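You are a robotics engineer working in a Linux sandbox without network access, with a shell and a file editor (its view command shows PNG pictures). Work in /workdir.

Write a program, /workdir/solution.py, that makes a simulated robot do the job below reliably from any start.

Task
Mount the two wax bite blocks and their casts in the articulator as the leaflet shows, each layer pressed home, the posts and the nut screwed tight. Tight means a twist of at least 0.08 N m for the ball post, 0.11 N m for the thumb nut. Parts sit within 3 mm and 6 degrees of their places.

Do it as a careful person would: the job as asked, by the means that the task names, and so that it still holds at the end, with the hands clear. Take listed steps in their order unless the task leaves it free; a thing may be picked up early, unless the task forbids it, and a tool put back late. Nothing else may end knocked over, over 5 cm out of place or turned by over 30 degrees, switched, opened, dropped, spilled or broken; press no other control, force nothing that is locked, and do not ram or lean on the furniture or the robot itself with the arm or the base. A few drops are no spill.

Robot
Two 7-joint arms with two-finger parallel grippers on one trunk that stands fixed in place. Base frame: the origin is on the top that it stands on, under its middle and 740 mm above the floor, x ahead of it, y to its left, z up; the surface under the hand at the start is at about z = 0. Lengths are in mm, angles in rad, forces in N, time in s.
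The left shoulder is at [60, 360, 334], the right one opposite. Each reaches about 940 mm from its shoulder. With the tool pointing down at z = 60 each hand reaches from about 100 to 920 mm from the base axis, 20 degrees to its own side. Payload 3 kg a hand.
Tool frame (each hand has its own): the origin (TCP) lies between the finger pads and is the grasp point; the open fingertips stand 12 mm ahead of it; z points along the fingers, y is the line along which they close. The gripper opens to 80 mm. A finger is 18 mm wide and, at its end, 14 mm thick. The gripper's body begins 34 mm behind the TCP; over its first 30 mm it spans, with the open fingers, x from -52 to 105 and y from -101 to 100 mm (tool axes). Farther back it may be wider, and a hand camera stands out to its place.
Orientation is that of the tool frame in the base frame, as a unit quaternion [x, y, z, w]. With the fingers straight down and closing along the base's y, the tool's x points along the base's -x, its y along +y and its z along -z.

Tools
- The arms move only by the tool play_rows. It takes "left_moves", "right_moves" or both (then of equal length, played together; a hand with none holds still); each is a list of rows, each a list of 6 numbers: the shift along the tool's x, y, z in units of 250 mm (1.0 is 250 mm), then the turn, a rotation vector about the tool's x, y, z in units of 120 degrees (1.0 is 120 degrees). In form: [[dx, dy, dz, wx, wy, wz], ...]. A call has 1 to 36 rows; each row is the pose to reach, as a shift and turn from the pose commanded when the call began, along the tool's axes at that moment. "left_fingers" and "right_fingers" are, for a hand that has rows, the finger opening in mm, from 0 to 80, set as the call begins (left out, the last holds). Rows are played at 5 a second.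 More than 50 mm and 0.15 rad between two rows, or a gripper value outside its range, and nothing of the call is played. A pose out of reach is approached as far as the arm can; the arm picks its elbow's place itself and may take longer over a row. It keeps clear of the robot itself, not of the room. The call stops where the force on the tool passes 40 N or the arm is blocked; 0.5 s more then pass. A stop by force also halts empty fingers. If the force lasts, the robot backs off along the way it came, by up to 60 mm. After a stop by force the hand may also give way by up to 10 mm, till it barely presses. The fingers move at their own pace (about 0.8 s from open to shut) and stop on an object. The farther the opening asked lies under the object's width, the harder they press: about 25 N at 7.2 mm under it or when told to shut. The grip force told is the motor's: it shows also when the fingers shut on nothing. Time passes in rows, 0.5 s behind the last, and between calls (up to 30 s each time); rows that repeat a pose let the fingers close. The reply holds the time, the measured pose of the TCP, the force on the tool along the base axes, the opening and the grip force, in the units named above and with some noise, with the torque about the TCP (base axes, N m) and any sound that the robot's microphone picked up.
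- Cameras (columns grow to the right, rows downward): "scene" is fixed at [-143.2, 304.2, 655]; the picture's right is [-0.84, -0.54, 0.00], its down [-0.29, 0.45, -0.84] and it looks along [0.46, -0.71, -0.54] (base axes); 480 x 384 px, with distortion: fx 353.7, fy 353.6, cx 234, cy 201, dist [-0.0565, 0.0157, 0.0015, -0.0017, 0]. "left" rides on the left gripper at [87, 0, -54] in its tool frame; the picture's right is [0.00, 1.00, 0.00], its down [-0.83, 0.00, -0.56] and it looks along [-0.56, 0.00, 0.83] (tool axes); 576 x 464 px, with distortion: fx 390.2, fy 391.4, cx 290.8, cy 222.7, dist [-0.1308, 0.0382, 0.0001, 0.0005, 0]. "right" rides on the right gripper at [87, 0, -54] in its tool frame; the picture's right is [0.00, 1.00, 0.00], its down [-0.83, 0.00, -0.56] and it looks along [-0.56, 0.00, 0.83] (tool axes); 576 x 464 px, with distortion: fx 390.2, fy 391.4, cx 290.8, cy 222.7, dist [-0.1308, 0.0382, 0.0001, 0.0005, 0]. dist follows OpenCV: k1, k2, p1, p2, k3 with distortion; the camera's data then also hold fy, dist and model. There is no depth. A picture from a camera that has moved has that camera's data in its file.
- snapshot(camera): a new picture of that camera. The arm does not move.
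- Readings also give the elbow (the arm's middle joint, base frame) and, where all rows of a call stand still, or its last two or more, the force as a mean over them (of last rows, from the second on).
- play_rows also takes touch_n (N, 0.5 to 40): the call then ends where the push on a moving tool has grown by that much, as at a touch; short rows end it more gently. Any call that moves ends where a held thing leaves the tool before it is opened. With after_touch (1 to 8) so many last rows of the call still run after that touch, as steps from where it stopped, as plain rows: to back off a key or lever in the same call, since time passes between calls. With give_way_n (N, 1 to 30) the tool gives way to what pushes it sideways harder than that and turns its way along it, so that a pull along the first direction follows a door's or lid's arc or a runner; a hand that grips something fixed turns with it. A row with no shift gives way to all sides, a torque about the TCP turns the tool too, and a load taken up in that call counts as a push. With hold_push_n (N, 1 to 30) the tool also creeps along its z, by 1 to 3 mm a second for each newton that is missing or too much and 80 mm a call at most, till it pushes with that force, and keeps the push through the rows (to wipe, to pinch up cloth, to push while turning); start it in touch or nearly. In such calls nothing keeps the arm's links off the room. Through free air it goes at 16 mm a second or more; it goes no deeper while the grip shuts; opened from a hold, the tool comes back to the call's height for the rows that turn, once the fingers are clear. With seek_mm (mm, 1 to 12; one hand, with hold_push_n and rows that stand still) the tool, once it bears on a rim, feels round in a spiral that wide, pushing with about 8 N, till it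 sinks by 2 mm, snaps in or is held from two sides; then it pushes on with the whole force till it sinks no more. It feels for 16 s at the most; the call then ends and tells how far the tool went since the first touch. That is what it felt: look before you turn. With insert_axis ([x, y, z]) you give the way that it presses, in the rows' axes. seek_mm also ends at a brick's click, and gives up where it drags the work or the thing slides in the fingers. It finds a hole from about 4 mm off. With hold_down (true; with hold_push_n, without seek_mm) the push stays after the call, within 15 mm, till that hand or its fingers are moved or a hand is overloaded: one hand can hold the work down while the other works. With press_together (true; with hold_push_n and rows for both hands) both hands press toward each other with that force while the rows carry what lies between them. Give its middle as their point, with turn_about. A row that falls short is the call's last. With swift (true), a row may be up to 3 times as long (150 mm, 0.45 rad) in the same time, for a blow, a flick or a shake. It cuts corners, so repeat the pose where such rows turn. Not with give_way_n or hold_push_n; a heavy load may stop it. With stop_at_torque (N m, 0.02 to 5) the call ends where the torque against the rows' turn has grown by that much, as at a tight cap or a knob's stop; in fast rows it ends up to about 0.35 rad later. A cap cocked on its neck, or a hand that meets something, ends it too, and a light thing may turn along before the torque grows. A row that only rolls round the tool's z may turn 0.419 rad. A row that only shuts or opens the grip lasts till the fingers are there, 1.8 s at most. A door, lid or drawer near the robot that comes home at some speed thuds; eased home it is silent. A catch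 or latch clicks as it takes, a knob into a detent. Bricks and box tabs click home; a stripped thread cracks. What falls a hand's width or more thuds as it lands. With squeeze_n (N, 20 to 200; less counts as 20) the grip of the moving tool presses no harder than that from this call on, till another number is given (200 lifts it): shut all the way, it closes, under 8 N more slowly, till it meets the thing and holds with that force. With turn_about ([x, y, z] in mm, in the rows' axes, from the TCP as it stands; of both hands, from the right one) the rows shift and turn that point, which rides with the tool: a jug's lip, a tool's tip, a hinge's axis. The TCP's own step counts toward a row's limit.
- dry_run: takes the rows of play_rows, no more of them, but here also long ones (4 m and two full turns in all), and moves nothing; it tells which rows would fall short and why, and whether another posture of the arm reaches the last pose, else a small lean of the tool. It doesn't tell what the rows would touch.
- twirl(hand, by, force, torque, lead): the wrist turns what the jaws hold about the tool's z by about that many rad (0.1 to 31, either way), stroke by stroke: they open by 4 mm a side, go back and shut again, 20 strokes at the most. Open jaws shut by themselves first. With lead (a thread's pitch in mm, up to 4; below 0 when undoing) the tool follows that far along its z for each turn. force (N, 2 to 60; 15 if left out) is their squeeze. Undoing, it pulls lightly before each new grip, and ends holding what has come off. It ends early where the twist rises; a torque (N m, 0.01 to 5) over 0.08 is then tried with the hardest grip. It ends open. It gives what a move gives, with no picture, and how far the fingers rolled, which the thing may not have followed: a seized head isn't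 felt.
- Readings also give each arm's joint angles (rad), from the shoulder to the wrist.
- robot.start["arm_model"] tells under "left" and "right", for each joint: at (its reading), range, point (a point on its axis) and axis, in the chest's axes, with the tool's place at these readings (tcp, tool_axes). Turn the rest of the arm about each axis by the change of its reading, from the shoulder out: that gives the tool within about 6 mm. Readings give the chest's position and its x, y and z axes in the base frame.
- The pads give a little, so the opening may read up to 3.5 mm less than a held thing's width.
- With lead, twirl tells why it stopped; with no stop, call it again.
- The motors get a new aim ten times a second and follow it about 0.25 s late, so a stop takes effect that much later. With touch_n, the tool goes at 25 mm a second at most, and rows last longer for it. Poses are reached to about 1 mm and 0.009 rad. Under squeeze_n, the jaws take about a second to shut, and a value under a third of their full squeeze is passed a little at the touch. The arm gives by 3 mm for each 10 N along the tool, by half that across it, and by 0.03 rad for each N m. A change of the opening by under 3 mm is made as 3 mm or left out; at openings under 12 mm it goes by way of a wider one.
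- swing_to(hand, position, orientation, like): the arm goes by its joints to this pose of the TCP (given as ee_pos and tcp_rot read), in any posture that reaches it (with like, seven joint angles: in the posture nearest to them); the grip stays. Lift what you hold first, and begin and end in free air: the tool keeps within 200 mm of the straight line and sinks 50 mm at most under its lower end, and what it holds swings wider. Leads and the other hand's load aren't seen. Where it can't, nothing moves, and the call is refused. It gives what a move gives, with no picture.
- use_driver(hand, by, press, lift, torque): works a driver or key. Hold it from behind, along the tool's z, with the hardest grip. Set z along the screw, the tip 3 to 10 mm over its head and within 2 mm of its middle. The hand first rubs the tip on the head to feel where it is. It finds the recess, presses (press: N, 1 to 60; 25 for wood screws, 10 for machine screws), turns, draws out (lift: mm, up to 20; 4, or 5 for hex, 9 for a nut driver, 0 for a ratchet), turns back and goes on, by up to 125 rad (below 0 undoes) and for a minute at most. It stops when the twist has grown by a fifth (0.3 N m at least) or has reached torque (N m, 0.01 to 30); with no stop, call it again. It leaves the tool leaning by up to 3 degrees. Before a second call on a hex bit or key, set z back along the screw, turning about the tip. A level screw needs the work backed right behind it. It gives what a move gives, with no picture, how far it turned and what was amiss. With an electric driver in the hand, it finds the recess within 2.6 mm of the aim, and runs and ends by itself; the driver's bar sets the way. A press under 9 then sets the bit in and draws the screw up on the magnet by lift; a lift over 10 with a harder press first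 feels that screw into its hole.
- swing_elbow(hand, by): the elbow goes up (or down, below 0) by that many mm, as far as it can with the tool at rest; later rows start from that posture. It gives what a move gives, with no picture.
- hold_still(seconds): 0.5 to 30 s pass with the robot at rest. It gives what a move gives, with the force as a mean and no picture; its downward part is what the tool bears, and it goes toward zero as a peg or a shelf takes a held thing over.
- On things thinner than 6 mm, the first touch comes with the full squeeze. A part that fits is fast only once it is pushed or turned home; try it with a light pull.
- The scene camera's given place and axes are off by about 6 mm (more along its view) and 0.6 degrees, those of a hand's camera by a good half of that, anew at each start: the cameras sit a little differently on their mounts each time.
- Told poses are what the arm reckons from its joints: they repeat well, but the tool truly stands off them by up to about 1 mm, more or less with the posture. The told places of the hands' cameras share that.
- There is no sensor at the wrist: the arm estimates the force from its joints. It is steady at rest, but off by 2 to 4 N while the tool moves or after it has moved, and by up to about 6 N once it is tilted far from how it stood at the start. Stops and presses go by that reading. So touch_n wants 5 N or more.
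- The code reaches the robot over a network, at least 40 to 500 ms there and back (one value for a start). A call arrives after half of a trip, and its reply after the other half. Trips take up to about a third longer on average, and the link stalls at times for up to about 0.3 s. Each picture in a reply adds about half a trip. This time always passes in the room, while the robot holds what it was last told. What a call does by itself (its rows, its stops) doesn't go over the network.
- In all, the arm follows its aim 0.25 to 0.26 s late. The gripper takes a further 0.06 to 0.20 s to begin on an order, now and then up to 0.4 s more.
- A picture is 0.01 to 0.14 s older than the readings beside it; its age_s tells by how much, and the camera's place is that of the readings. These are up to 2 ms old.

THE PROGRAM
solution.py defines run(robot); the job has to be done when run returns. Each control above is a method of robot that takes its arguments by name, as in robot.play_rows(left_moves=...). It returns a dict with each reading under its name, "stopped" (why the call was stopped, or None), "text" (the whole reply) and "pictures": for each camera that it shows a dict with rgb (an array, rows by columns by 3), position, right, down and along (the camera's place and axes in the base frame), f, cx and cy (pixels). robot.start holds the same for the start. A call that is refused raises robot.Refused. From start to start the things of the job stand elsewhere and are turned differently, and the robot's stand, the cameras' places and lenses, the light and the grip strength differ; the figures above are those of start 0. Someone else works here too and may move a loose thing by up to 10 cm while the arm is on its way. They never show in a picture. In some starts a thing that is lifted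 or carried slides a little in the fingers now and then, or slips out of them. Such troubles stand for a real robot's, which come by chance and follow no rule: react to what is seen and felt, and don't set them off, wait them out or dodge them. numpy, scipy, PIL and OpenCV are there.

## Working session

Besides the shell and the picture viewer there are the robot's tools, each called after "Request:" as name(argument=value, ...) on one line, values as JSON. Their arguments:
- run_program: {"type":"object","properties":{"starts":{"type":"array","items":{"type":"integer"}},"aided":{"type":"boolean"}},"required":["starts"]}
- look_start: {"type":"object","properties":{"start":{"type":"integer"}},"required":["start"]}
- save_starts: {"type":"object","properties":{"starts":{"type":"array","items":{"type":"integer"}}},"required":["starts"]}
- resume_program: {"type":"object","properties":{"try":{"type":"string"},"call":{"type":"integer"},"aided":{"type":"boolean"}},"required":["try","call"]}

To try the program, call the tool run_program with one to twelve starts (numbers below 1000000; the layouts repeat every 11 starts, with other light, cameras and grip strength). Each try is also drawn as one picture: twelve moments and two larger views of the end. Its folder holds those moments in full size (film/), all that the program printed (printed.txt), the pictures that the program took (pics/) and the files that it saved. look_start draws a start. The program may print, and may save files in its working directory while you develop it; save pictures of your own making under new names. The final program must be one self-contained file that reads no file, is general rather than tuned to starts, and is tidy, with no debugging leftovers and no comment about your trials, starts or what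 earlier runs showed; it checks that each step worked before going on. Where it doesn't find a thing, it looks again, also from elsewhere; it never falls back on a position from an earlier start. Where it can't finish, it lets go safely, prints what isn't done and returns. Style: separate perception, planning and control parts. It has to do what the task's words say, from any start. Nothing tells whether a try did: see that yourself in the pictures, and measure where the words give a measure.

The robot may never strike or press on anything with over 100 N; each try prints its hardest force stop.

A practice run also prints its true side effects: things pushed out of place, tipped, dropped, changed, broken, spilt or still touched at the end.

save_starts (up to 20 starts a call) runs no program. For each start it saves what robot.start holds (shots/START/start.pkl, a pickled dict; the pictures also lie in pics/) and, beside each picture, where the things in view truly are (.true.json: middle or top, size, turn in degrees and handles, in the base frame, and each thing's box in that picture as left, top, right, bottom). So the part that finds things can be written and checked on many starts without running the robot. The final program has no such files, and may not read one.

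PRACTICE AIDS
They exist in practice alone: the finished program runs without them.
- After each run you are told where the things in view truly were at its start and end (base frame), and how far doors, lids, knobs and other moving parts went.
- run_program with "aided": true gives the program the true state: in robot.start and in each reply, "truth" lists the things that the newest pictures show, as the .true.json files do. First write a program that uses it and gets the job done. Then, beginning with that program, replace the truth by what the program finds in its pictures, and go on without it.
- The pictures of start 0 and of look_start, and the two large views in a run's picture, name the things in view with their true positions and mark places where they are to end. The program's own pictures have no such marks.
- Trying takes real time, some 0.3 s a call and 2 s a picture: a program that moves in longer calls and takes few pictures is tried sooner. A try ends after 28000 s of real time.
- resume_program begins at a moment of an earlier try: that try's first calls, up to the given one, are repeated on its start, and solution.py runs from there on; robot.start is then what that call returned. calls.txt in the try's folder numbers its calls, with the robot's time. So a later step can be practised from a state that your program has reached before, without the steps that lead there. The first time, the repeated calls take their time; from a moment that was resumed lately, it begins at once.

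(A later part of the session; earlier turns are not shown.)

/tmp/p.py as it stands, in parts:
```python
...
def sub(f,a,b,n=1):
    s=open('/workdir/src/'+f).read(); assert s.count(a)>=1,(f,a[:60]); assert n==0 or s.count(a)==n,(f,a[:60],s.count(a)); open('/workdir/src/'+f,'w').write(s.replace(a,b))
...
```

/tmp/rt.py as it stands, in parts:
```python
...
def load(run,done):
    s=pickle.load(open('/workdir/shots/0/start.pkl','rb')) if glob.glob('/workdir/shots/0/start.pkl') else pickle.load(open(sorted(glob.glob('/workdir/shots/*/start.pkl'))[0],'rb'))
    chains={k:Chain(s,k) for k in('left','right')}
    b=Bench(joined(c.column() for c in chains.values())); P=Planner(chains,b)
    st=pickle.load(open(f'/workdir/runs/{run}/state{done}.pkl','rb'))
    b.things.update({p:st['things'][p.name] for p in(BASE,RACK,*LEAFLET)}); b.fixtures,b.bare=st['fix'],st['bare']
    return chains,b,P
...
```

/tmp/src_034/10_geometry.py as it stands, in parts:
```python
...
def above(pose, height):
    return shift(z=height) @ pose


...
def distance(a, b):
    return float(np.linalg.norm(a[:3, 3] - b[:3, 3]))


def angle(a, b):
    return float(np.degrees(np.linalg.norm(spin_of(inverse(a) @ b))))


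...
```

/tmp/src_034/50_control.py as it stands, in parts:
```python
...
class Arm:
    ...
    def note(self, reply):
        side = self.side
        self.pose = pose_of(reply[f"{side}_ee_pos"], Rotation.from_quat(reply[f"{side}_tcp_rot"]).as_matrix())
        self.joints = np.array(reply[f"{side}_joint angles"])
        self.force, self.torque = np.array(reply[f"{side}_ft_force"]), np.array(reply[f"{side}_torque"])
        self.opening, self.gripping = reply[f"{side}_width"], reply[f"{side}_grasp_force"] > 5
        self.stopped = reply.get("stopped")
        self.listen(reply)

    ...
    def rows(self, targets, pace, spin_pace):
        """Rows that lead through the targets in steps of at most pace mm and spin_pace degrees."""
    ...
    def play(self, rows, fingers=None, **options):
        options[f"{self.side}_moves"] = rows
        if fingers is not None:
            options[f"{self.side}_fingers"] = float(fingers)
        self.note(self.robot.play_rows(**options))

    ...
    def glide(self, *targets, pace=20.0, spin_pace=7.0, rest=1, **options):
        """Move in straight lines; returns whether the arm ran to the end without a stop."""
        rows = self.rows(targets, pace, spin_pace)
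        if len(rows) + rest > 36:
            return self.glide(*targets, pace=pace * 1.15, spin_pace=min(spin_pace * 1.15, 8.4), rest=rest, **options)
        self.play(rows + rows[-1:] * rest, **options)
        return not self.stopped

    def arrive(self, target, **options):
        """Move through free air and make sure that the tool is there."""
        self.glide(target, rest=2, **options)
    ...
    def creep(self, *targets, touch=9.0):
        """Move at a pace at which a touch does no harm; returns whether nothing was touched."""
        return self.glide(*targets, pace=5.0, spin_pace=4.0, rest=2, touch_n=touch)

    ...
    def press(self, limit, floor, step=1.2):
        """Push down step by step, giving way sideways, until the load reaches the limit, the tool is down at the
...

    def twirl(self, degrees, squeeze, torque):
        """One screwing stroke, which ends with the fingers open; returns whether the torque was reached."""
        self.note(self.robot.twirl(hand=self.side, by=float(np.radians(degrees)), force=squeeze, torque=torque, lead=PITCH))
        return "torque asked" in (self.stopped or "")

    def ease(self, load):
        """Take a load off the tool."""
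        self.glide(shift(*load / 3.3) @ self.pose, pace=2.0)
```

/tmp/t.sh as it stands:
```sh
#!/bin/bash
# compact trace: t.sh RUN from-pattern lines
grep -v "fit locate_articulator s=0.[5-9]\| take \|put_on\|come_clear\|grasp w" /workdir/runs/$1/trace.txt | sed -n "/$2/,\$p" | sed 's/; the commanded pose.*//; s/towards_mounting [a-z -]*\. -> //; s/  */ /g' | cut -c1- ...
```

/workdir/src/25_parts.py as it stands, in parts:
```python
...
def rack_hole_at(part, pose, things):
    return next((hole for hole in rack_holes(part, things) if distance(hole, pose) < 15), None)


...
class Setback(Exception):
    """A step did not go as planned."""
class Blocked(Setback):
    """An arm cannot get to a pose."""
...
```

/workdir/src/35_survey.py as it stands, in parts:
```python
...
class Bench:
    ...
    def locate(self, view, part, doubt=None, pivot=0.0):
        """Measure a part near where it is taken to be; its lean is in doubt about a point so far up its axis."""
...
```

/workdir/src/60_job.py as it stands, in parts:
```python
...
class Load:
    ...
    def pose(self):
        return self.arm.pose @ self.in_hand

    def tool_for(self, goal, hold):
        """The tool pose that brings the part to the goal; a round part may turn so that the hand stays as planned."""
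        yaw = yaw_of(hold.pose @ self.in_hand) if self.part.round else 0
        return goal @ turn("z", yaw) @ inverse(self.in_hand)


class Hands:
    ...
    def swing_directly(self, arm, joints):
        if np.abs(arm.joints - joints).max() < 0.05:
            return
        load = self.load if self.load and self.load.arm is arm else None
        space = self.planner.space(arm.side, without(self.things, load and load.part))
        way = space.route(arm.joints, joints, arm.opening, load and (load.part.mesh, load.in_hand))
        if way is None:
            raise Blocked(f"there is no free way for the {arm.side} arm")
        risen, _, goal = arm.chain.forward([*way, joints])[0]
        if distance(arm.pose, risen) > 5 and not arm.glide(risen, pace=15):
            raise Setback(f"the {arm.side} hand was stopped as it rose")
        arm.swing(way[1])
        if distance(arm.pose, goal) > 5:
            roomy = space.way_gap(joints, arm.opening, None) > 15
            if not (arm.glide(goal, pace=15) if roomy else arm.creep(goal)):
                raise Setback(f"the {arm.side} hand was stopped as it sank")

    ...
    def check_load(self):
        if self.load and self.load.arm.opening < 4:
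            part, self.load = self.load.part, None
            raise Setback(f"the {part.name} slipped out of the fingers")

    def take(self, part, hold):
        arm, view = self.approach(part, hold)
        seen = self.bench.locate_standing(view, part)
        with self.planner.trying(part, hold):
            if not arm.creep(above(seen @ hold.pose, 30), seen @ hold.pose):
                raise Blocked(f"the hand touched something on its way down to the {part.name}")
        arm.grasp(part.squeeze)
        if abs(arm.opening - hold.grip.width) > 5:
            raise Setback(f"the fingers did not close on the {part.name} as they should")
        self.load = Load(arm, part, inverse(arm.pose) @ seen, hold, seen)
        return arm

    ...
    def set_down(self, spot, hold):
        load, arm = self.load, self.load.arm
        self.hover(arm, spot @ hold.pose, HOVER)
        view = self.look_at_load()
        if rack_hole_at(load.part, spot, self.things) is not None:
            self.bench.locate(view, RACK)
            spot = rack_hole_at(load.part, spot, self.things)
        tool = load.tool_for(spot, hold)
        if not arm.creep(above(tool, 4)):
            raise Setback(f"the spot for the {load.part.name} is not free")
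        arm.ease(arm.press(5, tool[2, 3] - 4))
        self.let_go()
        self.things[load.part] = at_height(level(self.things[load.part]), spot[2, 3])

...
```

```bash
cd /workdir; cp -r src /tmp/src_041; cat > /tmp/e.py <<'E'
import sys; sys.path.insert(0,'/tmp')
from p import *
sub('50_control.py','''        self.stopped = reply.get("stopped")
''','''        self.stopped, self.fell_short = reply.get("stopped"), "out of reach" in reply["text"]
''')
sub('50_control.py','''        self.play(rows + rows[-1:] * rest, **options)
        return not self.stopped
''','''        self.play(rows + rows[-1:] * rest, **options)
        if self.fell_short and (distance(self.pose, targets[-1]) > 2 or angle(self.pose, targets[-1]) > 2):
            self.stopped = self.stopped or "out of reach"
        return not self.stopped
''')
sub('50_control.py','''    def twirl(self''','''    def seek(self, force):
        """Feel round on a rim until the load sinks into the hole below."""
        self.play([[0.0] * 6] * 3, hold_push_n=force, seek_mm=4, insert_axis=(-self.pose[2, :3]).tolist())

    def twirl(self''')
sub('60_job.py','''                raise Blocked(f"the hand touched something on its way down to the {part.name}")''','''                raise Blocked(f"the hand did not get down to the {part.name}")''')
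sub('60_job.py','''        if rack_hole_at(load.part, spot, self.things) is not None:
            self.bench.locate(view, RACK)
            spot = rack_hole_at(load.part, spot, self.things)
        tool = load.tool_for(spot, hold)
        if not arm.creep(above(tool, 4)):
            raise Setback(f"the spot for the {load.part.name} is not free")
        arm.ease(arm.press(5, tool[2, 3] - 4))
''','''        in_rack = rack_hole_at(load.part, spot, self.things) is not None
        if in_rack:
            self.bench.locate(view, RACK)
            spot = rack_hole_at(load.part, spot, self.things)
        tool = load.tool_for(spot, hold)
        if arm.creep(above(tool, 4), touch=6 if in_rack else 9):
            arm.ease(arm.press(5, tool[2, 3] - 4))
        elif in_rack:
            arm.seek(8)
        if arm.pose[2, 3] > tool[2, 3] + 8:
            raise Setback(f"the spot for the {load.part.name} is not free")
''')
sub('60_job.py','''        load = self.load
        if load and load.part is not BASE:
            with contextlib.suppress(Setback):
                load.arm''','''        load = self.load
        if load and load.part is not BASE:
            with contextlib.suppress(Setback):
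                self.check_load()
                load.arm''')
E
python /tmp/e.py
cat > solution.py <<'E'
import sys; sys.path.insert(0,'/workdir/dev')
from rig import run
E
grep -n "KNOWN" dev/lib2.py | head -2
sed -i "s/def extra(t): return ' | '.join(l for l in t.split('\\\\n') if not l.startswith(KNOWN))/def extra(t): return ' | '.join(l for l in t.split('\\\\n') if not l.startswith(KNOWN) or 'out of reach' in l)/" dev/lib2.py; grep -n "def extra" dev/lib2.py; python -c "
import sys; sys.path.insert(0,'dev'); import core; print('ok')"
```

```text
11:KNOWN=('time','left','right','chest','stops so far')
12:def extra(t): return ' | '.join(l for l in t.split('\n') if not l.startswith(KNOWN))
12:def extra(t): return ' | '.join(l for l in t.split('\n') if not l.startswith(KNOWN) or 'out of reach' in l)
ok
```

Request:
run_program(starts=[52,53,54,55,56,57,58,59], aided=true)

```text
start 52: the program ran to its end; ended at 2245 s after 983 calls; force stops 0; side effects: none; picture: runs/043_start52/film.png
truly, at the start (base frame, mm): articulator base middle [276.0, -462.0, 12.0], turned -96.0 degrees; articulator top arm middle [465.0, -457.0, 9.0], turned 2.0 degrees; incisal pin middle [405.0, -675.0, 69.0], turned -78.0 degrees; white-topped mounting plate middle [200.0, -319.0, 13.0], turned -84.0 degrees; horseshoe master cast middle [330.0, -335.0, 14.0], turned -89.0 degrees; horseshoe bite block middle [462.0, -307.0, 10.0], turned -108.0 degrees; palate bite block middle [184.0, -604.0, 10.0], turned -113.0 degrees; keyed master cast middle [324.0, -593.0, 13.0], turned -90.0 degrees; blue-topped mounting plate middle [420.0, -595.0, 19.0], turned -94.0 degrees; ball post middle [300.0, -697.0, 64.0], turned 102.0 degrees; ball post middle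 [354.0, -685.0, 64.0], turned 102.0 degrees; incisal table middle [166.0, -223.0, 7.0], turned 79.0 degrees; thumb nut middle [315.0, -249.0, 8.0], turned 79.0 degrees; flasking leaflet middle [642.0, 145.0, 133.0], turned -90.0 degrees; clamp spring middle [491.0, 90.0, 21.0], turned -90.0 degrees; flask lid middle [490.0, -30.0, 6.0], turned -90.0 degrees
truly, at the end (base frame, mm): articulator base middle [395.0, -472.0, 12.0], turned -89.0 degrees; articulator top arm middle [397.0, -472.0, 128.0], turned -89.0 degrees; incisal pin middle [332.0, -472.0, 90.0], turned -63.0 degrees; white-topped mounting plate middle [400.0, -471.0, 26.0], turned -89.0 degrees; horseshoe master cast middle [399.0, -471.0, 47.0], turned -89.0 degrees; horseshoe bite block middle [393.0, -472.0, 64.0], turned -90.0 degrees; palate bite block middle [394.0, -471.0, 85.0], turned -95.0 degrees; keyed master cast middle [399.0, -471.0, 101.0], turned -94.0 degrees; blue-topped mounting plate middle [400.0, -471.0, 127.0], turned -94.0 degrees; ball post middle [465.0, -520.0, 71.0], turned -164.0 degrees; ball post middle [463.0, -420.0, 71.0], turned -101.0 degrees; incisal table middle [332.0, -473.0, 20.0], turned 103.0 degrees; thumb nut middle [400.0, -471.0, 144.0], turned 66.0 degrees
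Trying again: the palate bite block is not where it was.
A layer under the palate bite block was pressed hard, but was not heard to snap home.
Trying again: the incisal pin does not go down onto its seat.
Trying again: the incisal pin does not go down onto its seat.
The articulator is assembled.
2245s 16 snaps 10 pops 0 thuds whip -1,0,-0 y0 | horc -1,0,-0 y0 | horb -0,-1,-0 y-1 | palb -1,-0,-0 y-6 | keyc -1,0,1 y-5 | blup -1,0,0 y-5 | posp -1,0,-0 | posp -1,-0,-0 | inct -0,-0,-0 | topa 0,-1,0 y0 | thun -1,0,0 | incp -1,0,-0

start 53: the program ran to its end; ended at 1764 s after 787 calls; force stops 1, the hardest at 41 N; side effects: none; picture: runs/043_start53/film.png
truly, at the start (base frame, mm): articulator base middle [288.0, -158.0, 12.0], turned -96.0 degrees; articulator top arm middle [461.0, -161.0, 9.0], turned -1.0 degrees; incisal pin middle [394.0, -392.0, 69.0], turned -94.0 degrees; white-topped mounting plate middle [165.0, -31.0, 13.0], turned -88.0 degrees; horseshoe master cast middle [326.0, -19.0, 14.0], turned -93.0 degrees; horseshoe bite block middle [441.0, 6.0, 10.0], turned -59.0 degrees; palate bite block middle [143.0, -226.0, 10.0], turned -85.0 degrees; keyed master cast middle [333.0, -304.0, 13.0], turned -98.0 degrees; blue-topped mounting plate middle [455.0, -296.0, 19.0], turned -99.0 degrees; ball post middle [288.0, -384.0, 64.0], turned 86.0 degrees; ball post middle [343.0, -388.0, 64.0], turned 86.0 degrees; incisal table middle [242.0, 55.0, 7.0], turned 76.0 degrees; thumb nut middle [306.0, 60.0, 8.0], turned 82.0 degrees; bite leaflet middle [646.0, -118.0, 133.0], turned -90.0 degrees; orange towel middle [251.0, -583.0, 18.0], its own corners [[272.0, -569.0, 3.0], [321.0, -685.0, 12.0], [185.0, -613.0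, 6.0], [235.0, -440.0, 3.0]], 34% lying open; post holder middle [343.0, -388.0, 17.0], turned -94.0 degrees
truly, at the end (base frame, mm): articulator base middle [289.0, -157.0, 12.0], turned -96.0 degrees; articulator top arm middle [291.0, -158.0, 128.0], turned -96.0 degrees; incisal pin middle [226.0, -151.0, 90.0], turned 73.0 degrees; white-topped mounting plate middle [294.0, -157.0, 26.0], turned -97.0 degrees; horseshoe master cast middle [293.0, -157.0, 47.0], turned -97.0 degrees; horseshoe bite block middle [287.0, -157.0, 63.0], turned -96.0 degrees; palate bite block middle [288.0, -157.0, 84.0], turned -93.0 degrees; keyed master cast middle [293.0, -157.0, 100.0], turned -96.0 degrees; blue-topped mounting plate middle [294.0, -157.0, 127.0], turned -97.0 degrees; ball post middle [363.0, -115.0, 71.0], turned -12.0 degrees; ball post middle [352.0, -214.0, 71.0], turned -137.0 degrees; incisal table middle [226.0, -150.0, 20.0], turned -21.0 degrees; thumb nut middle [294.0, -157.0, 144.0], turned -72.0 degrees
A layer under the horseshoe bite block was pressed hard, but was not heard to snap home.
Trying again: the incisal pin does not go down onto its seat.
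The articulator is assembled.
1764s 11 snaps 5 pops 0 thuds whip -1,-0,0 y-1 | horc -0,-0,0 y-1 | horb 0,-1,-1 y0 | palb 0,-0,0 y3 | keyc -0,-0,-0 y0 | blup -1,-0,-0 y-1 | posp 0,-0,0 | posp 0,0,0 | inct -0,-0,0 | topa 1,-0,-0 y0 | thun -1,-0,-0 | incp 1,-0,0 t1

start 54: the program ran to its end; ended at 2011 s after 802 calls; force stops 0; side effects: none; picture: runs/043_start54/film.png
truly, at the start (base frame, mm): articulator base middle [285.0, -170.0, 12.0], turned -95.0 degrees; articulator top arm middle [475.0, -162.0, 9.0], turned 0.0 degrees; incisal pin middle [322.0, -382.0, 69.0], turned -93.0 degrees; white-topped mounting plate middle [161.0, -34.0, 13.0], turned -113.0 degrees; horseshoe master cast middle [328.0, -23.0, 14.0], turned -102.0 degrees; horseshoe bite block middle [452.0, -3.0, 10.0], turned -55.0 degrees; palate bite block middle [121.0, -184.0, 10.0], turned -102.0 degrees; keyed master cast middle [314.0, -301.0, 13.0], turned -87.0 degrees; blue-topped mounting plate middle [451.0, -325.0, 19.0], turned -113.0 degrees; ball post middle [216.0, -376.0, 64.0], turned 87.0 degrees; ball post middle [271.0, -379.0, 64.0], turned 87.0 degrees; incisal table middle [249.0, -38.0, 7.0], turned 57.0 degrees; thumb nut middle [327.0, 58.0, 8.0], turned 81.0 degrees; bite leaflet middle [648.0, -152.0, 133.0], turned -90.0 degrees; orange towel middle [251.0, -583.0, 18.0], its own corners [[272.0, -569.0, 3.0], [321.0, -685.0, 12.0], [185.0, -613.0, 6.0], [235.0, -440.0, 3.0]], 34% lying open; post holder middle [271.0, -379.0, 17.0], turned -93.0 degrees
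truly, at the end (base frame, mm): articulator base middle [284.0, -171.0, 12.0], turned -93.0 degrees; articulator top arm middle [285.0, -171.0, 127.0], turned -93.0 degrees; incisal pin middle [226.0, -292.0, 5.0], turned 83.0 degrees; white-topped mounting plate middle [289.0, -171.0, 26.0], turned -93.0 degrees; horseshoe master cast middle [287.0, -171.0, 47.0], turned -93.0 degrees; horseshoe bite block middle [283.0, -170.0, 64.0], turned -97.0 degrees; keyed master cast middle [288.0, -171.0, 100.0], turned -97.0 degrees; blue-topped mounting plate middle [288.0, -171.0, 126.0], turned -97.0 degrees; ball post middle [350.0, -225.0, 71.0], turned 4.0 degrees; incisal table middle [221.0, -167.0, 20.0], turned 110.0 degrees; thumb nut middle [288.0, -171.0, 143.0], turned -111.0 degrees
A layer under the palate bite block was pressed hard, but was not heard to snap home.
Trying again: the top arm was held back as it was lifted.
Trying again: the incisal pin does not go down onto its seat.
Trying again: the left arm was stopped on its way.
Stopped: not found: the incisal pin. Not done: incisal pin.
2011s 11 snaps 5 pops 2 thuds whip -0,-0,-0 y0 | horc -0,-1,-0 y0 | horb -1,-0,-1 y-4 t1 | palb 0,-0,-0 y-1 t1 | keyc -0,-0,-0 y-4 t1 | blup -0,-1,-1 y-4 t1 | posp 0,-0,-0 | posp 0,0,-0 | inct -1,-0,-0 | topa -0,-2,-2 y0 t1 | thun -0,-1,-1 t1 | incp 124,11,-33 t88

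start 55: the program ran to its end; ended at 2329 s after 1065 calls; force stops 0; side effects: none; picture: runs/043_start55/film.png
truly, at the start (base frame, mm): articulator base middle [262.0, -453.0, 12.0], turned -86.0 degrees; articulator top arm middle [475.0, -462.0, 9.0], turned 0.0 degrees; incisal pin middle [270.0, -672.0, 69.0], turned -90.0 degrees; white-topped mounting plate middle [184.0, -316.0, 13.0], turned -89.0 degrees; horseshoe master cast middle [315.0, -329.0, 14.0], turned -90.0 degrees; horseshoe bite block middle [400.0, -329.0, 10.0], turned -84.0 degrees; palate bite block middle [239.0, -591.0, 10.0], turned -95.0 degrees; keyed master cast middle [336.0, -592.0, 13.0], turned -76.0 degrees; blue-topped mounting plate middle [434.0, -611.0, 19.0], turned -103.0 degrees; ball post middle [163.0, -673.0, 64.0], turned 90.0 degrees; ball post middle [218.0, -672.0, 64.0], turned 90.0 degrees; incisal table middle [155.0, -234.0, 7.0], turned 80.0 degrees; thumb nut middle [301.0, -236.0, 8.0], turned 99.0 degrees; flask lid middle [490.0, -30.0, 6.0], turned -90.0 degrees; flasking leaflet middle [642.0, 145.0, 133.0], turned -90.0 degrees; clamp spring middle [491.0, 90.0, 21.0], turned -90.0 degrees
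truly, at the end (base frame, mm): articulator base middle [397.0, -464.0, 12.0], turned -85.0 degrees; articulator top arm middle [399.0, -463.0, 128.0], turned -85.0 degrees; incisal pin middle [334.0, -468.0, 90.0], turned -66.0 degrees; white-topped mounting plate middle [402.0, -463.0, 26.0], turned -85.0 degrees; horseshoe master cast middle [401.0, -463.0, 47.0], turned -84.0 degrees; horseshoe bite block middle [395.0, -462.0, 63.0], turned -90.0 degrees; palate bite block middle [395.0, -462.0, 84.0], turned -90.0 degrees; keyed master cast middle [400.0, -462.0, 100.0], turned -90.0 degrees; blue-topped mounting plate middle [401.0, -462.0, 127.0], turned -90.0 degrees; ball post middle [461.0, -407.0, 71.0], turned 173.0 degrees; ball post middle [470.0, -507.0, 71.0], turned -128.0 degrees; incisal table middle [334.0, -470.0, 20.0], turned 174.0 degrees; thumb nut middle [401.0, -462.0, 144.0], turned -101.0 degrees
A layer under the blue-topped plate was pressed hard, but was not heard to snap home.
Trying again: the incisal pin does not go down onto its seat.
The articulator is assembled.
2329s 19 snaps 13 pops 0 thuds whip -1,0,0 y0 | horc -1,0,0 y1 | horb -2,-1,-1 y-5 | palb -2,-1,0 y-5 | keyc -2,-1,-0 y-5 | blup -2,-1,-0 y-5 | posp -1,-0,0 | posp -1,-0,0 | inct 0,-0,0 | topa -1,-0,-0 y0 | thun -2,-1,-0 | incp -2,-0,0

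start 56: the program ran to its end; ended at 1942 s after 873 calls; force stops 2, the hardest at 46 N; side effects: none; picture: runs/043_start56/film.png
truly, at the start (base frame, mm): articulator base middle [254.0, -170.0, 12.0], turned -93.0 degrees; articulator top arm middle [475.0, -162.0, 9.0], turned 0.0 degrees; incisal pin middle [399.0, -375.0, 69.0], turned -78.0 degrees; white-topped mounting plate middle [216.0, -39.0, 13.0], turned -92.0 degrees; horseshoe master cast middle [317.0, -34.0, 14.0], turned -95.0 degrees; horseshoe bite block middle [418.0, -25.0, 10.0], turned -84.0 degrees; palate bite block middle [205.0, -299.0, 10.0], turned -110.0 degrees; keyed master cast middle [321.0, -295.0, 13.0], turned -88.0 degrees; blue-topped mounting plate middle [410.0, -295.0, 19.0], turned -89.0 degrees; ball post middle [295.0, -397.0, 64.0], turned 102.0 degrees; ball post middle [349.0, -386.0, 64.0], turned 102.0 degrees; incisal table middle [150.0, 20.0, 7.0], turned 93.0 degrees; thumb nut middle [430.0, 44.0, 8.0], turned 108.0 degrees; bite leaflet middle [642.0, -160.0, 133.0], turned -90.0 degrees; orange towel middle [251.0, -583.0, 18.0], its own corners [[272.0, -569.0, 3.0], [321.0, -685.0, 12.0], [185.0, -613.0, 6.0], [235.0, -440.0, 3.0]], 34% lying open; post holder middle [349.0, -386.0, 17.0], turned -78.0 degrees
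truly, at the end (base frame, mm): articulator base middle [253.0, -172.0, 12.0], turned -93.0 degrees; articulator top arm middle [255.0, -173.0, 128.0], turned -92.0 degrees; incisal pin middle [189.0, -171.0, 90.0], turned -62.0 degrees; white-topped mounting plate middle [258.0, -172.0, 26.0], turned -93.0 degrees; horseshoe master cast middle [257.0, -172.0, 47.0], turned -92.0 degrees; horseshoe bite block middle [251.0, -172.0, 64.0], turned -96.0 degrees; palate bite block middle [251.0, -172.0, 85.0], turned -96.0 degrees; keyed master cast middle [257.0, -172.0, 101.0], turned -97.0 degrees; blue-topped mounting plate middle [258.0, -172.0, 127.0], turned -97.0 degrees; ball post middle [319.0, -225.0, 71.0], turned -92.0 degrees; ball post middle [324.0, -125.0, 71.0], turned -35.0 degrees; incisal table middle [190.0, -169.0, 20.0], turned 131.0 degrees; thumb nut middle [258.0, -172.0, 144.0], turned 57.0 degrees
A layer under the blue-topped plate was pressed hard, but was not heard to snap home.
Trying again: the thumb nut is not down on its seat.
The articulator is assembled.
1942s 30 snaps 24 pops 0 thuds whip -0,-0,-0 y0 | horc -0,-0,-0 y1 | horb 0,-1,-0 y-3 | palb 0,-1,-0 y-3 | keyc -0,-0,1 y-4 | blup -0,-0,0 y-4 | posp -1,-0,-0 | posp -1,-1,-0 | inct 0,-0,-0 | topa 1,-0,0 y1 | thun -0,-0,0 | incp 2,-1,-0

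start 57: the program ran to its end; ended at 1963 s after 841 calls; force stops 2, the hardest at 52 N; side effects: none; picture: runs/043_start57/film.png
truly, at the start (base frame, mm): articulator base middle [259.0, -172.0, 12.0], turned -89.0 degrees; articulator top arm middle [475.0, -162.0, 9.0], turned 0.0 degrees; incisal pin middle [359.0, -383.0, 69.0], turned -85.0 degrees; white-topped mounting plate middle [151.0, -41.0, 13.0], turned -83.0 degrees; horseshoe master cast middle [329.0, -13.0, 14.0], turned -83.0 degrees; horseshoe bite block middle [450.0, -10.0, 10.0], turned -72.0 degrees; palate bite block middle [179.0, -301.0, 10.0], turned -105.0 degrees; keyed master cast middle [315.0, -300.0, 13.0], turned -74.0 degrees; blue-topped mounting plate middle [469.0, -296.0, 19.0], turned -90.0 degrees; ball post middle [252.0, -393.0, 64.0], turned 95.0 degrees; ball post middle [307.0, -387.0, 64.0], turned 95.0 degrees; incisal table middle [250.0, 11.0, 7.0], turned 70.0 degrees; thumb nut middle [364.0, 63.0, 8.0], turned 88.0 degrees; orange towel middle [251.0, -583.0, 18.0], its own corners [[272.0, -569.0, 3.0], [321.0, -685.0, 12.0], [185.0, -613.0, 6.0], [235.0, -440.0, 3.0]], 34% lying open; bite leaflet middle [648.0, -182.0, 133.0], turned -89.0 degrees; post holder middle [307.0, -387.0, 17.0], turned -85.0 degrees
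truly, at the end (base frame, mm): articulator base middle [259.0, -169.0, 12.0], turned -89.0 degrees; articulator top arm middle [261.0, -168.0, 127.0], turned -90.0 degrees; incisal pin middle [195.0, -168.0, 90.0], turned -69.0 degrees; white-topped mounting plate middle [264.0, -169.0, 26.0], turned -89.0 degrees; horseshoe master cast middle [263.0, -169.0, 47.0], turned -89.0 degrees; horseshoe bite block middle [258.0, -168.0, 64.0], turned -94.0 degrees; palate bite block middle [258.0, -167.0, 84.0], turned -94.0 degrees; keyed master cast middle [262.0, -167.0, 100.0], turned -94.0 degrees; blue-topped mounting plate middle [263.0, -167.0, 126.0], turned -94.0 degrees; ball post middle [329.0, -218.0, 71.0], turned -3.0 degrees; ball post middle [327.0, -118.0, 71.0], turned -52.0 degrees; incisal table middle [196.0, -170.0, 20.0], turned 2.0 degrees; thumb nut middle [263.0, -167.0, 143.0], turned 164.0 degrees
A layer under the blue-topped plate was pressed hard, but was not heard to snap home.
Trying again: the thumb nut is not down on its seat.
The articulator is assembled.
1963s 16 snaps 10 pops 0 thuds whip 0,-0,-0 y0 | horc 0,-0,-0 y0 | horb -1,-0,-1 y-5 t1 | palb -2,-0,-0 y-5 t1 | keyc -2,-1,-1 y-5 t1 | blup -2,-1,-1 y-5 t1 | posp 0,0,-0 | posp 0,-0,-0 | inct -0,-0,-0 | topa -1,-0,-2 y-1 t1 | thun -2,-1,-1 t1 | incp -2,-1,-0

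start 58: the program ran to its end; ended at 1931 s after 880 calls; force stops 1, the hardest at 40 N; side effects: none; picture: runs/043_start58/film.png
truly, at the start (base frame, mm): articulator base middle [302.0, -163.0, 12.0], turned -96.0 degrees; articulator top arm middle [475.0, -162.0, 9.0], turned 0.0 degrees; incisal pin middle [346.0, -383.0, 69.0], turned -81.0 degrees; white-topped mounting plate middle [158.0, -108.0, 13.0], turned -81.0 degrees; horseshoe master cast middle [320.0, -16.0, 14.0], turned -98.0 degrees; horseshoe bite block middle [461.0, -2.0, 10.0], turned -78.0 degrees; palate bite block middle [212.0, -298.0, 10.0], turned -100.0 degrees; keyed master cast middle [343.0, -299.0, 13.0], turned -88.0 degrees; blue-topped mounting plate middle [477.0, -305.0, 19.0], turned -71.0 degrees; ball post middle [241.0, -399.0, 64.0], turned 99.0 degrees; ball post middle [295.0, -390.0, 64.0], turned 99.0 degrees; incisal table middle [138.0, 9.0, 7.0], turned 115.0 degrees; thumb nut middle [430.0, 64.0, 8.0], turned 90.0 degrees; bite leaflet middle [642.0, -160.0, 133.0], turned -90.0 degrees; orange towel middle [251.0, -583.0, 18.0], its own corners [[272.0, -569.0, 3.0], [321.0, -685.0, 12.0], [185.0, -613.0, 6.0], [235.0, -440.0, 3.0]], 34% lying open; post holder middle [295.0, -390.0, 17.0], turned -81.0 degrees
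truly, at the end (base frame, mm): articulator base middle [301.0, -163.0, 12.0], turned -95.0 degrees; articulator top arm middle [303.0, -163.0, 127.0], turned -95.0 degrees; incisal pin middle [237.0, -157.0, 90.0], turned 135.0 degrees; white-topped mounting plate middle [306.0, -163.0, 26.0], turned -95.0 degrees; horseshoe master cast middle [305.0, -163.0, 47.0], turned -95.0 degrees; horseshoe bite block middle [301.0, -162.0, 64.0], turned -100.0 degrees; palate bite block middle [300.0, -162.0, 84.0], turned -98.0 degrees; keyed master cast middle [304.0, -163.0, 100.0], turned -98.0 degrees; blue-topped mounting plate middle [305.0, -163.0, 126.0], turned -98.0 degrees; ball post middle [365.0, -219.0, 71.0], turned -1.0 degrees; ball post middle [375.0, -119.0, 71.0], turned -60.0 degrees; incisal table middle [239.0, -157.0, 20.0], turned 150.0 degrees; thumb nut middle [305.0, -163.0, 143.0], turned 65.0 degrees
Trying again: the white-topped plate is not where it was.
A layer under the blue-topped plate was pressed hard, but was not heard to snap home.
The articulator is assembled.
1931s 21 snaps 15 pops 0 thuds whip -0,-0,-0 y0 | horc -0,-0,-0 y0 | horb -1,1,-1 y-5 t1 | palb -1,-0,-0 y-3 t1 | keyc -0,-1,-0 y-3 t1 | blup -0,-1,-1 y-3 t1 | posp 0,-0,-0 | posp -0,1,-0 | inct -1,1,-0 | topa -0,-1,-2 y0 t1 | thun -0,-1,-1 t1 | incp -0,-1,-0

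start 59: the program ran to its end; ended at 825 s after 398 calls; force stops 0; side effects: none; picture: runs/043_start59/film.png
truly, at the start (base frame, mm): articulator base middle [277.0, -470.0, 12.0], turned -87.0 degrees; articulator top arm middle [458.0, -461.0, 9.0], turned 0.0 degrees; incisal pin middle [285.0, -694.0, 69.0], turned -97.0 degrees; white-topped mounting plate middle [204.0, -323.0, 13.0], turned -98.0 degrees; horseshoe master cast middle [324.0, -325.0, 14.0], turned -96.0 degrees; horseshoe bite block middle [434.0, -307.0, 10.0], turned -80.0 degrees; palate bite block middle [193.0, -594.0, 10.0], turned -81.0 degrees; keyed master cast middle [312.0, -594.0, 13.0], turned -80.0 degrees; blue-topped mounting plate middle [396.0, -637.0, 19.0], turned -93.0 degrees; ball post middle [179.0, -682.0, 64.0], turned 83.0 degrees; ball post middle [233.0, -688.0, 64.0], turned 83.0 degrees; incisal table middle [258.0, -246.0, 7.0], turned 82.0 degrees; thumb nut middle [311.0, -250.0, 8.0], turned 95.0 degrees; flask lid middle [490.0, -30.0, 6.0], turned -90.0 degrees; clamp spring middle [491.0, 90.0, 21.0], turned -90.0 degrees; wing nut middle [439.0, 90.0, 19.0], turned -90.0 degrees
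truly, at the end (base frame, mm): articulator base middle [394.0, -480.0, 12.0], turned -92.0 degrees; articulator top arm middle [448.0, -231.0, 9.0], turned -90.0 degrees; incisal pin middle [284.0, -694.0, 69.0], turned -96.0 degrees; white-topped mounting plate middle [399.0, -480.0, 26.0], turned -93.0 degrees; horseshoe master cast middle [398.0, -480.0, 47.0], turned -92.0 degrees; horseshoe bite block middle [393.0, -480.0, 64.0], turned -91.0 degrees; palate bite block middle [393.0, -480.0, 84.0], turned -94.0 degrees; keyed master cast middle [398.0, -480.0, 100.0], turned -92.0 degrees; blue-topped mounting plate middle [399.0, -480.0, 127.0], turned -92.0 degrees; ball post middle [461.0, -532.0, 71.0], turned -163.0 degrees; ball post middle [213.0, -503.0, 9.0], turned 109.0 degrees; incisal table middle [258.0, -246.0, 7.0], turned 82.0 degrees; thumb nut middle [311.0, -250.0, 8.0], turned 95.0 degrees
Trying again: the second ball post touched something on its way.
Stopped: not found: the second ball post. Not done: second ball post, incisal table, top arm, thumb nut, incisal pin.
825s 7 snaps 1 pops 0 thuds whip -0,-0,0 y-1 | horc -0,-0,0 y0 | horb 0,-0,-1 y1 | palb -0,-0,0 y-2 | keyc -0,-0,-0 y0 | blup -0,-0,-0 y0 | posp -0,-0,0 | posp 100,-0,0 | inct -229,-81,-13 | topa -251,43,-120 y2 | thun -227,-96,-136 | incp 218,-39,-20 t4
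```

```bash
cd /workdir; for s in 52 53 55 56 58; do echo "== $s"; grep -E "=====|heard|push_home|inspect" runs/043_start$s/trace.txt | sed -n '1,/first ball post/p' | sed 's/; the commanded.*//; s/  */ /g; s/^\[[0-9]* [0-9]*s\] *//; s/inspect [a-z -]*/i/; s/===== /\n/; s/! heard: //; s/push_home [a-z -]*/PUSH/' | tr '\n' ' ' | sed 's/  /\n/g' | cut -c1-330; echo; done
```

```text
== 52
 white-topped plate snap i[ 0. -0.1 0.1 -0.2 0.3]
horseshoe cast snap i[ 0.1 -0.5 1.5 0.2 0.3]
horseshoe bite block snap i[-0.2 0.5 0.1 -0.7 1.3]
palate bite block pop
palate bite block snap i[ 0.2 1. -0. 0.1 1.4] PUSH29 i[-0.1 1.3 -0.5 0.1 1.8] i[-0.2 1.5 -0.8 -0.2 2.1] PUSH36 i[-0.3 1.6 -0.8 -0.4 2. ] i[-0.1 1.6 -0.9 -0.1 2.2]
keyed cast snap i[-0.1 0.1 1.7 -0.6 0.1]
blue-topped plate snap i[-0.1 0.2 0.7 -0.3 0.9]
first ball post 

== 53
 white-topped plate snap i[ 0.2 -0. -0.1 -0.4 0.9]
horseshoe cast snap i[-0. -0.5 1.1 -0.4 0.7]
horseshoe bite block snap, pop i[-0.3 0.4 1.3 -0.3 1.4] PUSH29 i[-0.1 -0.4 -0.6 -0.3 1.6] i[-0.2 -0.8 -1.6 -0.3 1.1] PUSH36 i[-0.4 -0.7 -1.7 -0.4 1.5] i[-0.4 -1. -1.9 -0.6 1.9]
palate bite block snap i[1.7 0.2 0.5 3.7 2.3]
keyed cast snap i[-0.5 -0.1 1.8 0.3 0.3]
blue-topped plate snap i[-0.5 0.1 0.8 -0.5 0.1]
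first ball post 

== 55
 white-topped plate snap i[ 0. -0.1 -0.1 -0.1 0.4]
horseshoe cast snap i[ 0.1 -0.6 1.6 0.3 0.5]
horseshoe bite block snap i[-0.2 0.3 -0.1 -0.1 1.4]
palate bite block snap i[-0.8 0.3 -1.5 0.3 1.2]
keyed cast snap i[-0.2 0. 0.2 -0. 0.2]
blue-topped plate snap i[0.5 0. 0.7 0.1 0.3]
first ball post 

== 56
 white-topped plate snap i[ 0.2 0.1 -0.1 -0.3 0.8]
horseshoe cast snap i[ 0. -0.2 0.2 0.5 0.5]
horseshoe bite block snap i[-0.1 0.6 -0.3 -0.5 1.4]
palate bite block snap, pop snap i[ 0.7 -0.2 0.1 1.1 1.1]
keyed cast snap i[ 0.2 0.3 -0.2 0.5 0.4]
blue-topped plate snap i[-0. 0.4 -0. 0.1 0.2]
first ball post 

== 58
 white-topped plate
white-topped plate snap i[ 0.2 -0. -0.2 0.2 0.7]
horseshoe cast snap i[ 0. -0.2 0.9 0.3 0.5]
horseshoe bite block snap i[0. 0.4 0.2 0.4 1.1]
palate bite block snap i[-0.4 0.5 -1.8 0.7 1.8]
keyed cast snap i[0.1 0. 0.2 0.1 0.2]
blue-topped plate pop pop snap, snap i[ 0.6 -0.6 0.5 0.4 0.3] PUSH29 i[ 0.5 -0.5 0.8 0.3 0.4] snap i[ 0.3 -0.3 -0.5 0.2 0.4]
first ball post 
```

```bash
cd /workdir; /tmp/t.sh 043_start52 "===== palate" 22 230; echo ......; /tmp/t.sh 043_start53 "===== horseshoe bite" 14 260
```

```text
[143 271s] ===== palate bite block
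[143 271s] <palate bite block 1.5 r w62 y90 t18 r0 > r w62 y90 t18 r0 @[ 391.4 -475. 74.2 -88.3 0. ]>
[148 281s] fit locate s=0.52 n=327 d=[-0.3 1.4 -0.4 -0. 0. -0.3]
[157 298s] fit measure_held s=0.40 n=451 d=[ 0.9 0.5 -0.6 0.7 -1.9 0.9]
[159 302s] ! heard: pop
[166 311s] ! stopped in row 3 (right hand): the held thing left the tool
[166 311s] press over floor 7.7:0(0) 7.3:1(0) 7.1:2(0) 5.3:2(1) 4.9:4(2) 0.3:-4(2)
[167 312s] lower [ 402.9 -475.7 91.8 -2.1 159.9] -> -2.75
[170 317s] fit locate s=0.40 n=360 d=[-0.3 0.1 12.9 -3.3 -4.9 -3.8]
[170 317s] SETBACK the palate bite block is not where it was
[171 321s] survey (white-topped plate, horseshoe cast, horseshoe bite block)
[186 341s] ===== palate bite block
[186 341s] <palate bite block 0.0 r w62 y90 t0 r0 > r w62 y90 t0 r0 @[ 389.8 -474.5 73.7 -88.1 0. ]>
[190 360s] fit locate s=0.54 n=347 d=[0.1 2. 2.4 0.1 0. 0.1]
[198 374s] fit measure_held s=0.54 n=502 d=[ 1. -0.1 -0.9 -0.8 -0.8 -0.7]
[206 385s] ! heard: snap
[206 385s] press over floor 8.0:-0(1) 6.7:-0(1) 5.7:-0(1) 5.0:1(1) 3.9:1(0)
[207 386s] lower [ 402.8 -474.5 89.9 73.6 178.9] -> 0.89
[210 391s] fit locate s=0.55 n=335 d=[ 0.6 0.7 -1.2 1.2 0.1 0.3]
[210 391s] inspect palate bite block [ 0.2 1. -0. 0.1 1.4]
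[210 391s] push_home palate bite block 29
[210 391s] push palate bite block . -> r w0 y90 t0 r0
......
[93 154s] ===== horseshoe bite block
[93 154s] <horseshoe bite block 0.0 l w10 y75 t0 r0 > l w10 y75 t0 r0 @[ 286.6 -158.9 54. -96.3 0. ]>
[98 163s] fit locate s=0.60 n=688 d=[ 1. 2. 0.1 -0. -0.1 0.2]
[107 180s] fit measure_held s=0.61 n=710 d=[ 0.9 -1.1 -0.2 -0.1 -0.8 -1.1]
[115 190s] ! heard: snap, pop
[115 190s] press over floor 8.2:0(0) 6.4:0(1) 5.6:0(1) 5.0:2(1) 4.9:5(1)
[116 191s] lower [ 298. -180.8 75.4 -6. 179.2] -> 1.88
[119 196s] fit locate s=0.64 n=710 d=[-0.1 0.1 0.1 -1.3 -0.9 -0.1]
[119 196s] inspect horseshoe bite block [-0.3 0.4 1.3 -0.3 1.4]
[119 196s] push_home horseshoe bite block 29
[119 196s] push horseshoe bite block . -> l w0 y270 t0 r0
[123 203s] fit locate s=0.77 n=526 d=[-0.4 -0.7 -2. 2.1 -0.2 -0.1]
[123 203s] inspect horseshoe bite block [-0.1 -0.4 -0.6 -0.3 1.6]
[137 222s] press over floor 14.4:0(0) 12.9:0(1) 12.2:2(0) 12.2:6(1) 12.1:9(1) 12.0:12(2) 11.9:15(2) 11.8:17(2) 10.9:16(0) 10.9:20(1) 10.9:23(2) 10.9:26(1) 10.9:30(0)
```

```bash
cd /workdir; /tmp/t.sh 043_start55 "===== thumb" 75 170 | grep -v "fit "
```

```text
[523 1230s] ===== thumb nut
[523 1230s] <thumb nut 0.7 l w26 y290 t33 r0 > l w26 y200 t33 r0 @[ 401.2 -463.3 137. -84.7 0. ]>
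[534 1262s] ! refused swing_to: it found no way there; nothing moved
[551 1287s] press over floor 12.0:-1(2) 10.4:-3(2) 10.4:0(4) 10.4:3(3) 10.4:6(2)
[552 1288s] lower [ 401.3 -461. 156.8 113.6 147.8] -> 7.40
[555 1293s] inspect thumb nut [ 0.1 0.3 6.8 -89.4 1. ]
[555 1293s] tighten thumb nut
[555 1293s] turning thumb nut . -> (r w26 y250 t0 r0, 80)
[560 1306s] inspect thumb nut [0.1 0.6 7. 0. 0.4]
[565 1316s] ! heard: pop, pop, pop
[566 1323s] ! heard: snap, snap, snap | fingers rolled: 1.396 | strokes: 2
[601 1428s] ! heard: pop | fingers rolled: 0.541 | strokes: 1 | stopped: it has come off its thread and is still held
[613 1446s] press over floor 3.5:4(2) 3.4:6(0) 3.4:12(2) 3.3:14(3) 2.9:17(2) 1.9:19(2) 1.5:20(1) -0.4:18(2)
[623 1462s] rock_home right [ 401.1 -463.2 158. 0. 180. ] 80 -> 80
[639 1490s] press over floor 3.2:3(1) 3.1:8(3) 3.1:10(3) 3.1:15(4) 3.1:17(3) 2.4:19(2) -1.1:16(3)
[649 1505s] rock_home right [ 401.1 -463.2 158. 0. 180. ] 80 -> 80
[664 1532s] ! heard: pop
[664 1532s] press over floor 2.9:3(1) 2.8:8(3) 2.8:11(2) 2.8:17(3) 2.8:19(2) 0.0:17(2)
[665 1534s] ! heard: snap
[666 1536s] ! heard: pop
[667 1537s] ! heard: snap
[674 1548s] rock_home right [ 401.1 -463.2 158. 0. 180. ] 80 -> 80
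[687 1572s] ! heard: pop
[687 1572s] press over floor 3.6:4(1) 3.6:7(1) 3.5:12(3) 1.6:12(5)
[688 1574s] ! heard: snap
[690 1577s] ! heard: pop
[697 1587s] rock_home right [ 401.1 -463.2 158. 0. 180. ] 80 -> 80
[714 1617s] press over floor 3.0:3(1) 2.9:8(2) 2.8:11(3) 2.8:16(3) 2.7:17(3) 2.3:20(2) 2.0:21(0) -0.3:20(2)
[724 1633s] rock_home right [ 401.1 -463.2 158. 0. 180. ] 80 -> 80
[741 1662s] press over floor 2.6:3(1) 2.6:5(1) 2.5:10(2) 2.5:13(2) 2.5:18(3) 2.2:19(3) 1.4:21(2) 0.1:22(1)
[751 1678s] rock_home right [ 401.1 -463.2 158. 0. 180. ] 80 -> 80
[767 1706s] press over floor 2.8:3(1) 2.8:8(2) 2.8:11(3) 2.8:16(3) 2.7:18(2) 2.5:20(3) -0.3:19(1)
[771 1712s] ! heard: snap
[777 1722s] rock_home right [ 401.1 -463.2 158. 0. 180. ] 80 -> 80
[794 1752s] press over floor 2.7:3(1) 2.7:9(3) 2.6:11(4) 2.6:16(3) 2.5:17(2) 0.7:15(0) 0.7:19(1) 0.7:25(1)
[796 1754s] ! heard: pop, pop, pop, snap
[797 1756s] ! heard: snap, snap
[798 1758s] ! heard: pop
[804 1767s] ! heard: snap
[804 1767s] rock_home right [ 401.1 -463.2 158. 0. 180. ] 80 -> 80
[808 1774s] ! heard: snap
[809 1781s] ! heard: pop | fingers rolled: 1.396 | strokes: 2
[894 2049s] ! fingers rolled: 0.716 | strokes: 2 | stopped: the twist at the wrist rose to the torque asked for
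[897 2053s] inspect thumb nut [-0.8 0.2 0.9 0.5 1. ]
[897 2053s] push_home blue-topped plate 29
[897 2053s] push blue-topped plate . -> r w0 y90 t0 r0
[900 2058s] inspect blue-topped plate [-1.6 -0.3 0.2 -5.2 0.4]
[915 2080s] press over floor 14.5:-2(2) 13.1:-1(2) 11.5:-2(3) 10.5:-2(3) 9.9:2(4) 9.9:6(6) 9.9:8(4) 9.8:13(4) 9.8:14(1) 9.8:19(1) 9.8:22(0) 9.8:23(3) 9.8:28(1) 9.8:31(1)
[917 2083s] inspect blue-topped plate [-1.8 -1.1 0.3 -5.3 0.4]
[917 2083s] push_home blue-topped plate 36
[917 2083s] push blue-topped plate . -> r w0 y90 t0 r0
[919 2083s] inspect blue-topped plate [-1.8 -1. 0.3 -5.3 0.4]
[934 2105s] press over floor 14.1:1(2) 13.0:1(2) 11.5:2(1) 10.2:1(1) 10.1:5(2) 10.1:8(2) 10.0:11(3) 10.0:16(5) 10.0:18(3) 10.0:23(2) 9.9:24(1) 9.9:30(3) 9.9:32(2) 9.9:37(
[936 2108s] inspect blue-topped plate [-1.6 -1.2 0.4 -5.2 0.4]
[936 2108s] TRUE whip -1,0,0 y0 | horc -1,0,0 y1 | horb -2,-1,-1 y-5 | palb -2,-1,0 y-4 | keyc -2,-1,-0 y-4 | blup -2,-1,-0 y-4 | posp -1,-0,0 | posp -1,-0,0 | inct 0,-0,
[936 2108s] ===== incisal pin
[936 2108s] <incisal pin 0.4 r w14 y220 t18 r0 > r w14 y60 t18 r0 @[ 333.5 -469.9 25.9 -84.6 0. ]>
[956 2150s] press over floor 7.9:1(1) 7.2:2(1) 7.1:4(1)
[957 2151s] lower [ 333.9 -470. 153.2 -20.7 162.7] -> 109.57
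[966 2163s] press over floor 7.9:0(1) 7.4:2(2) 7.3:4(2)
```

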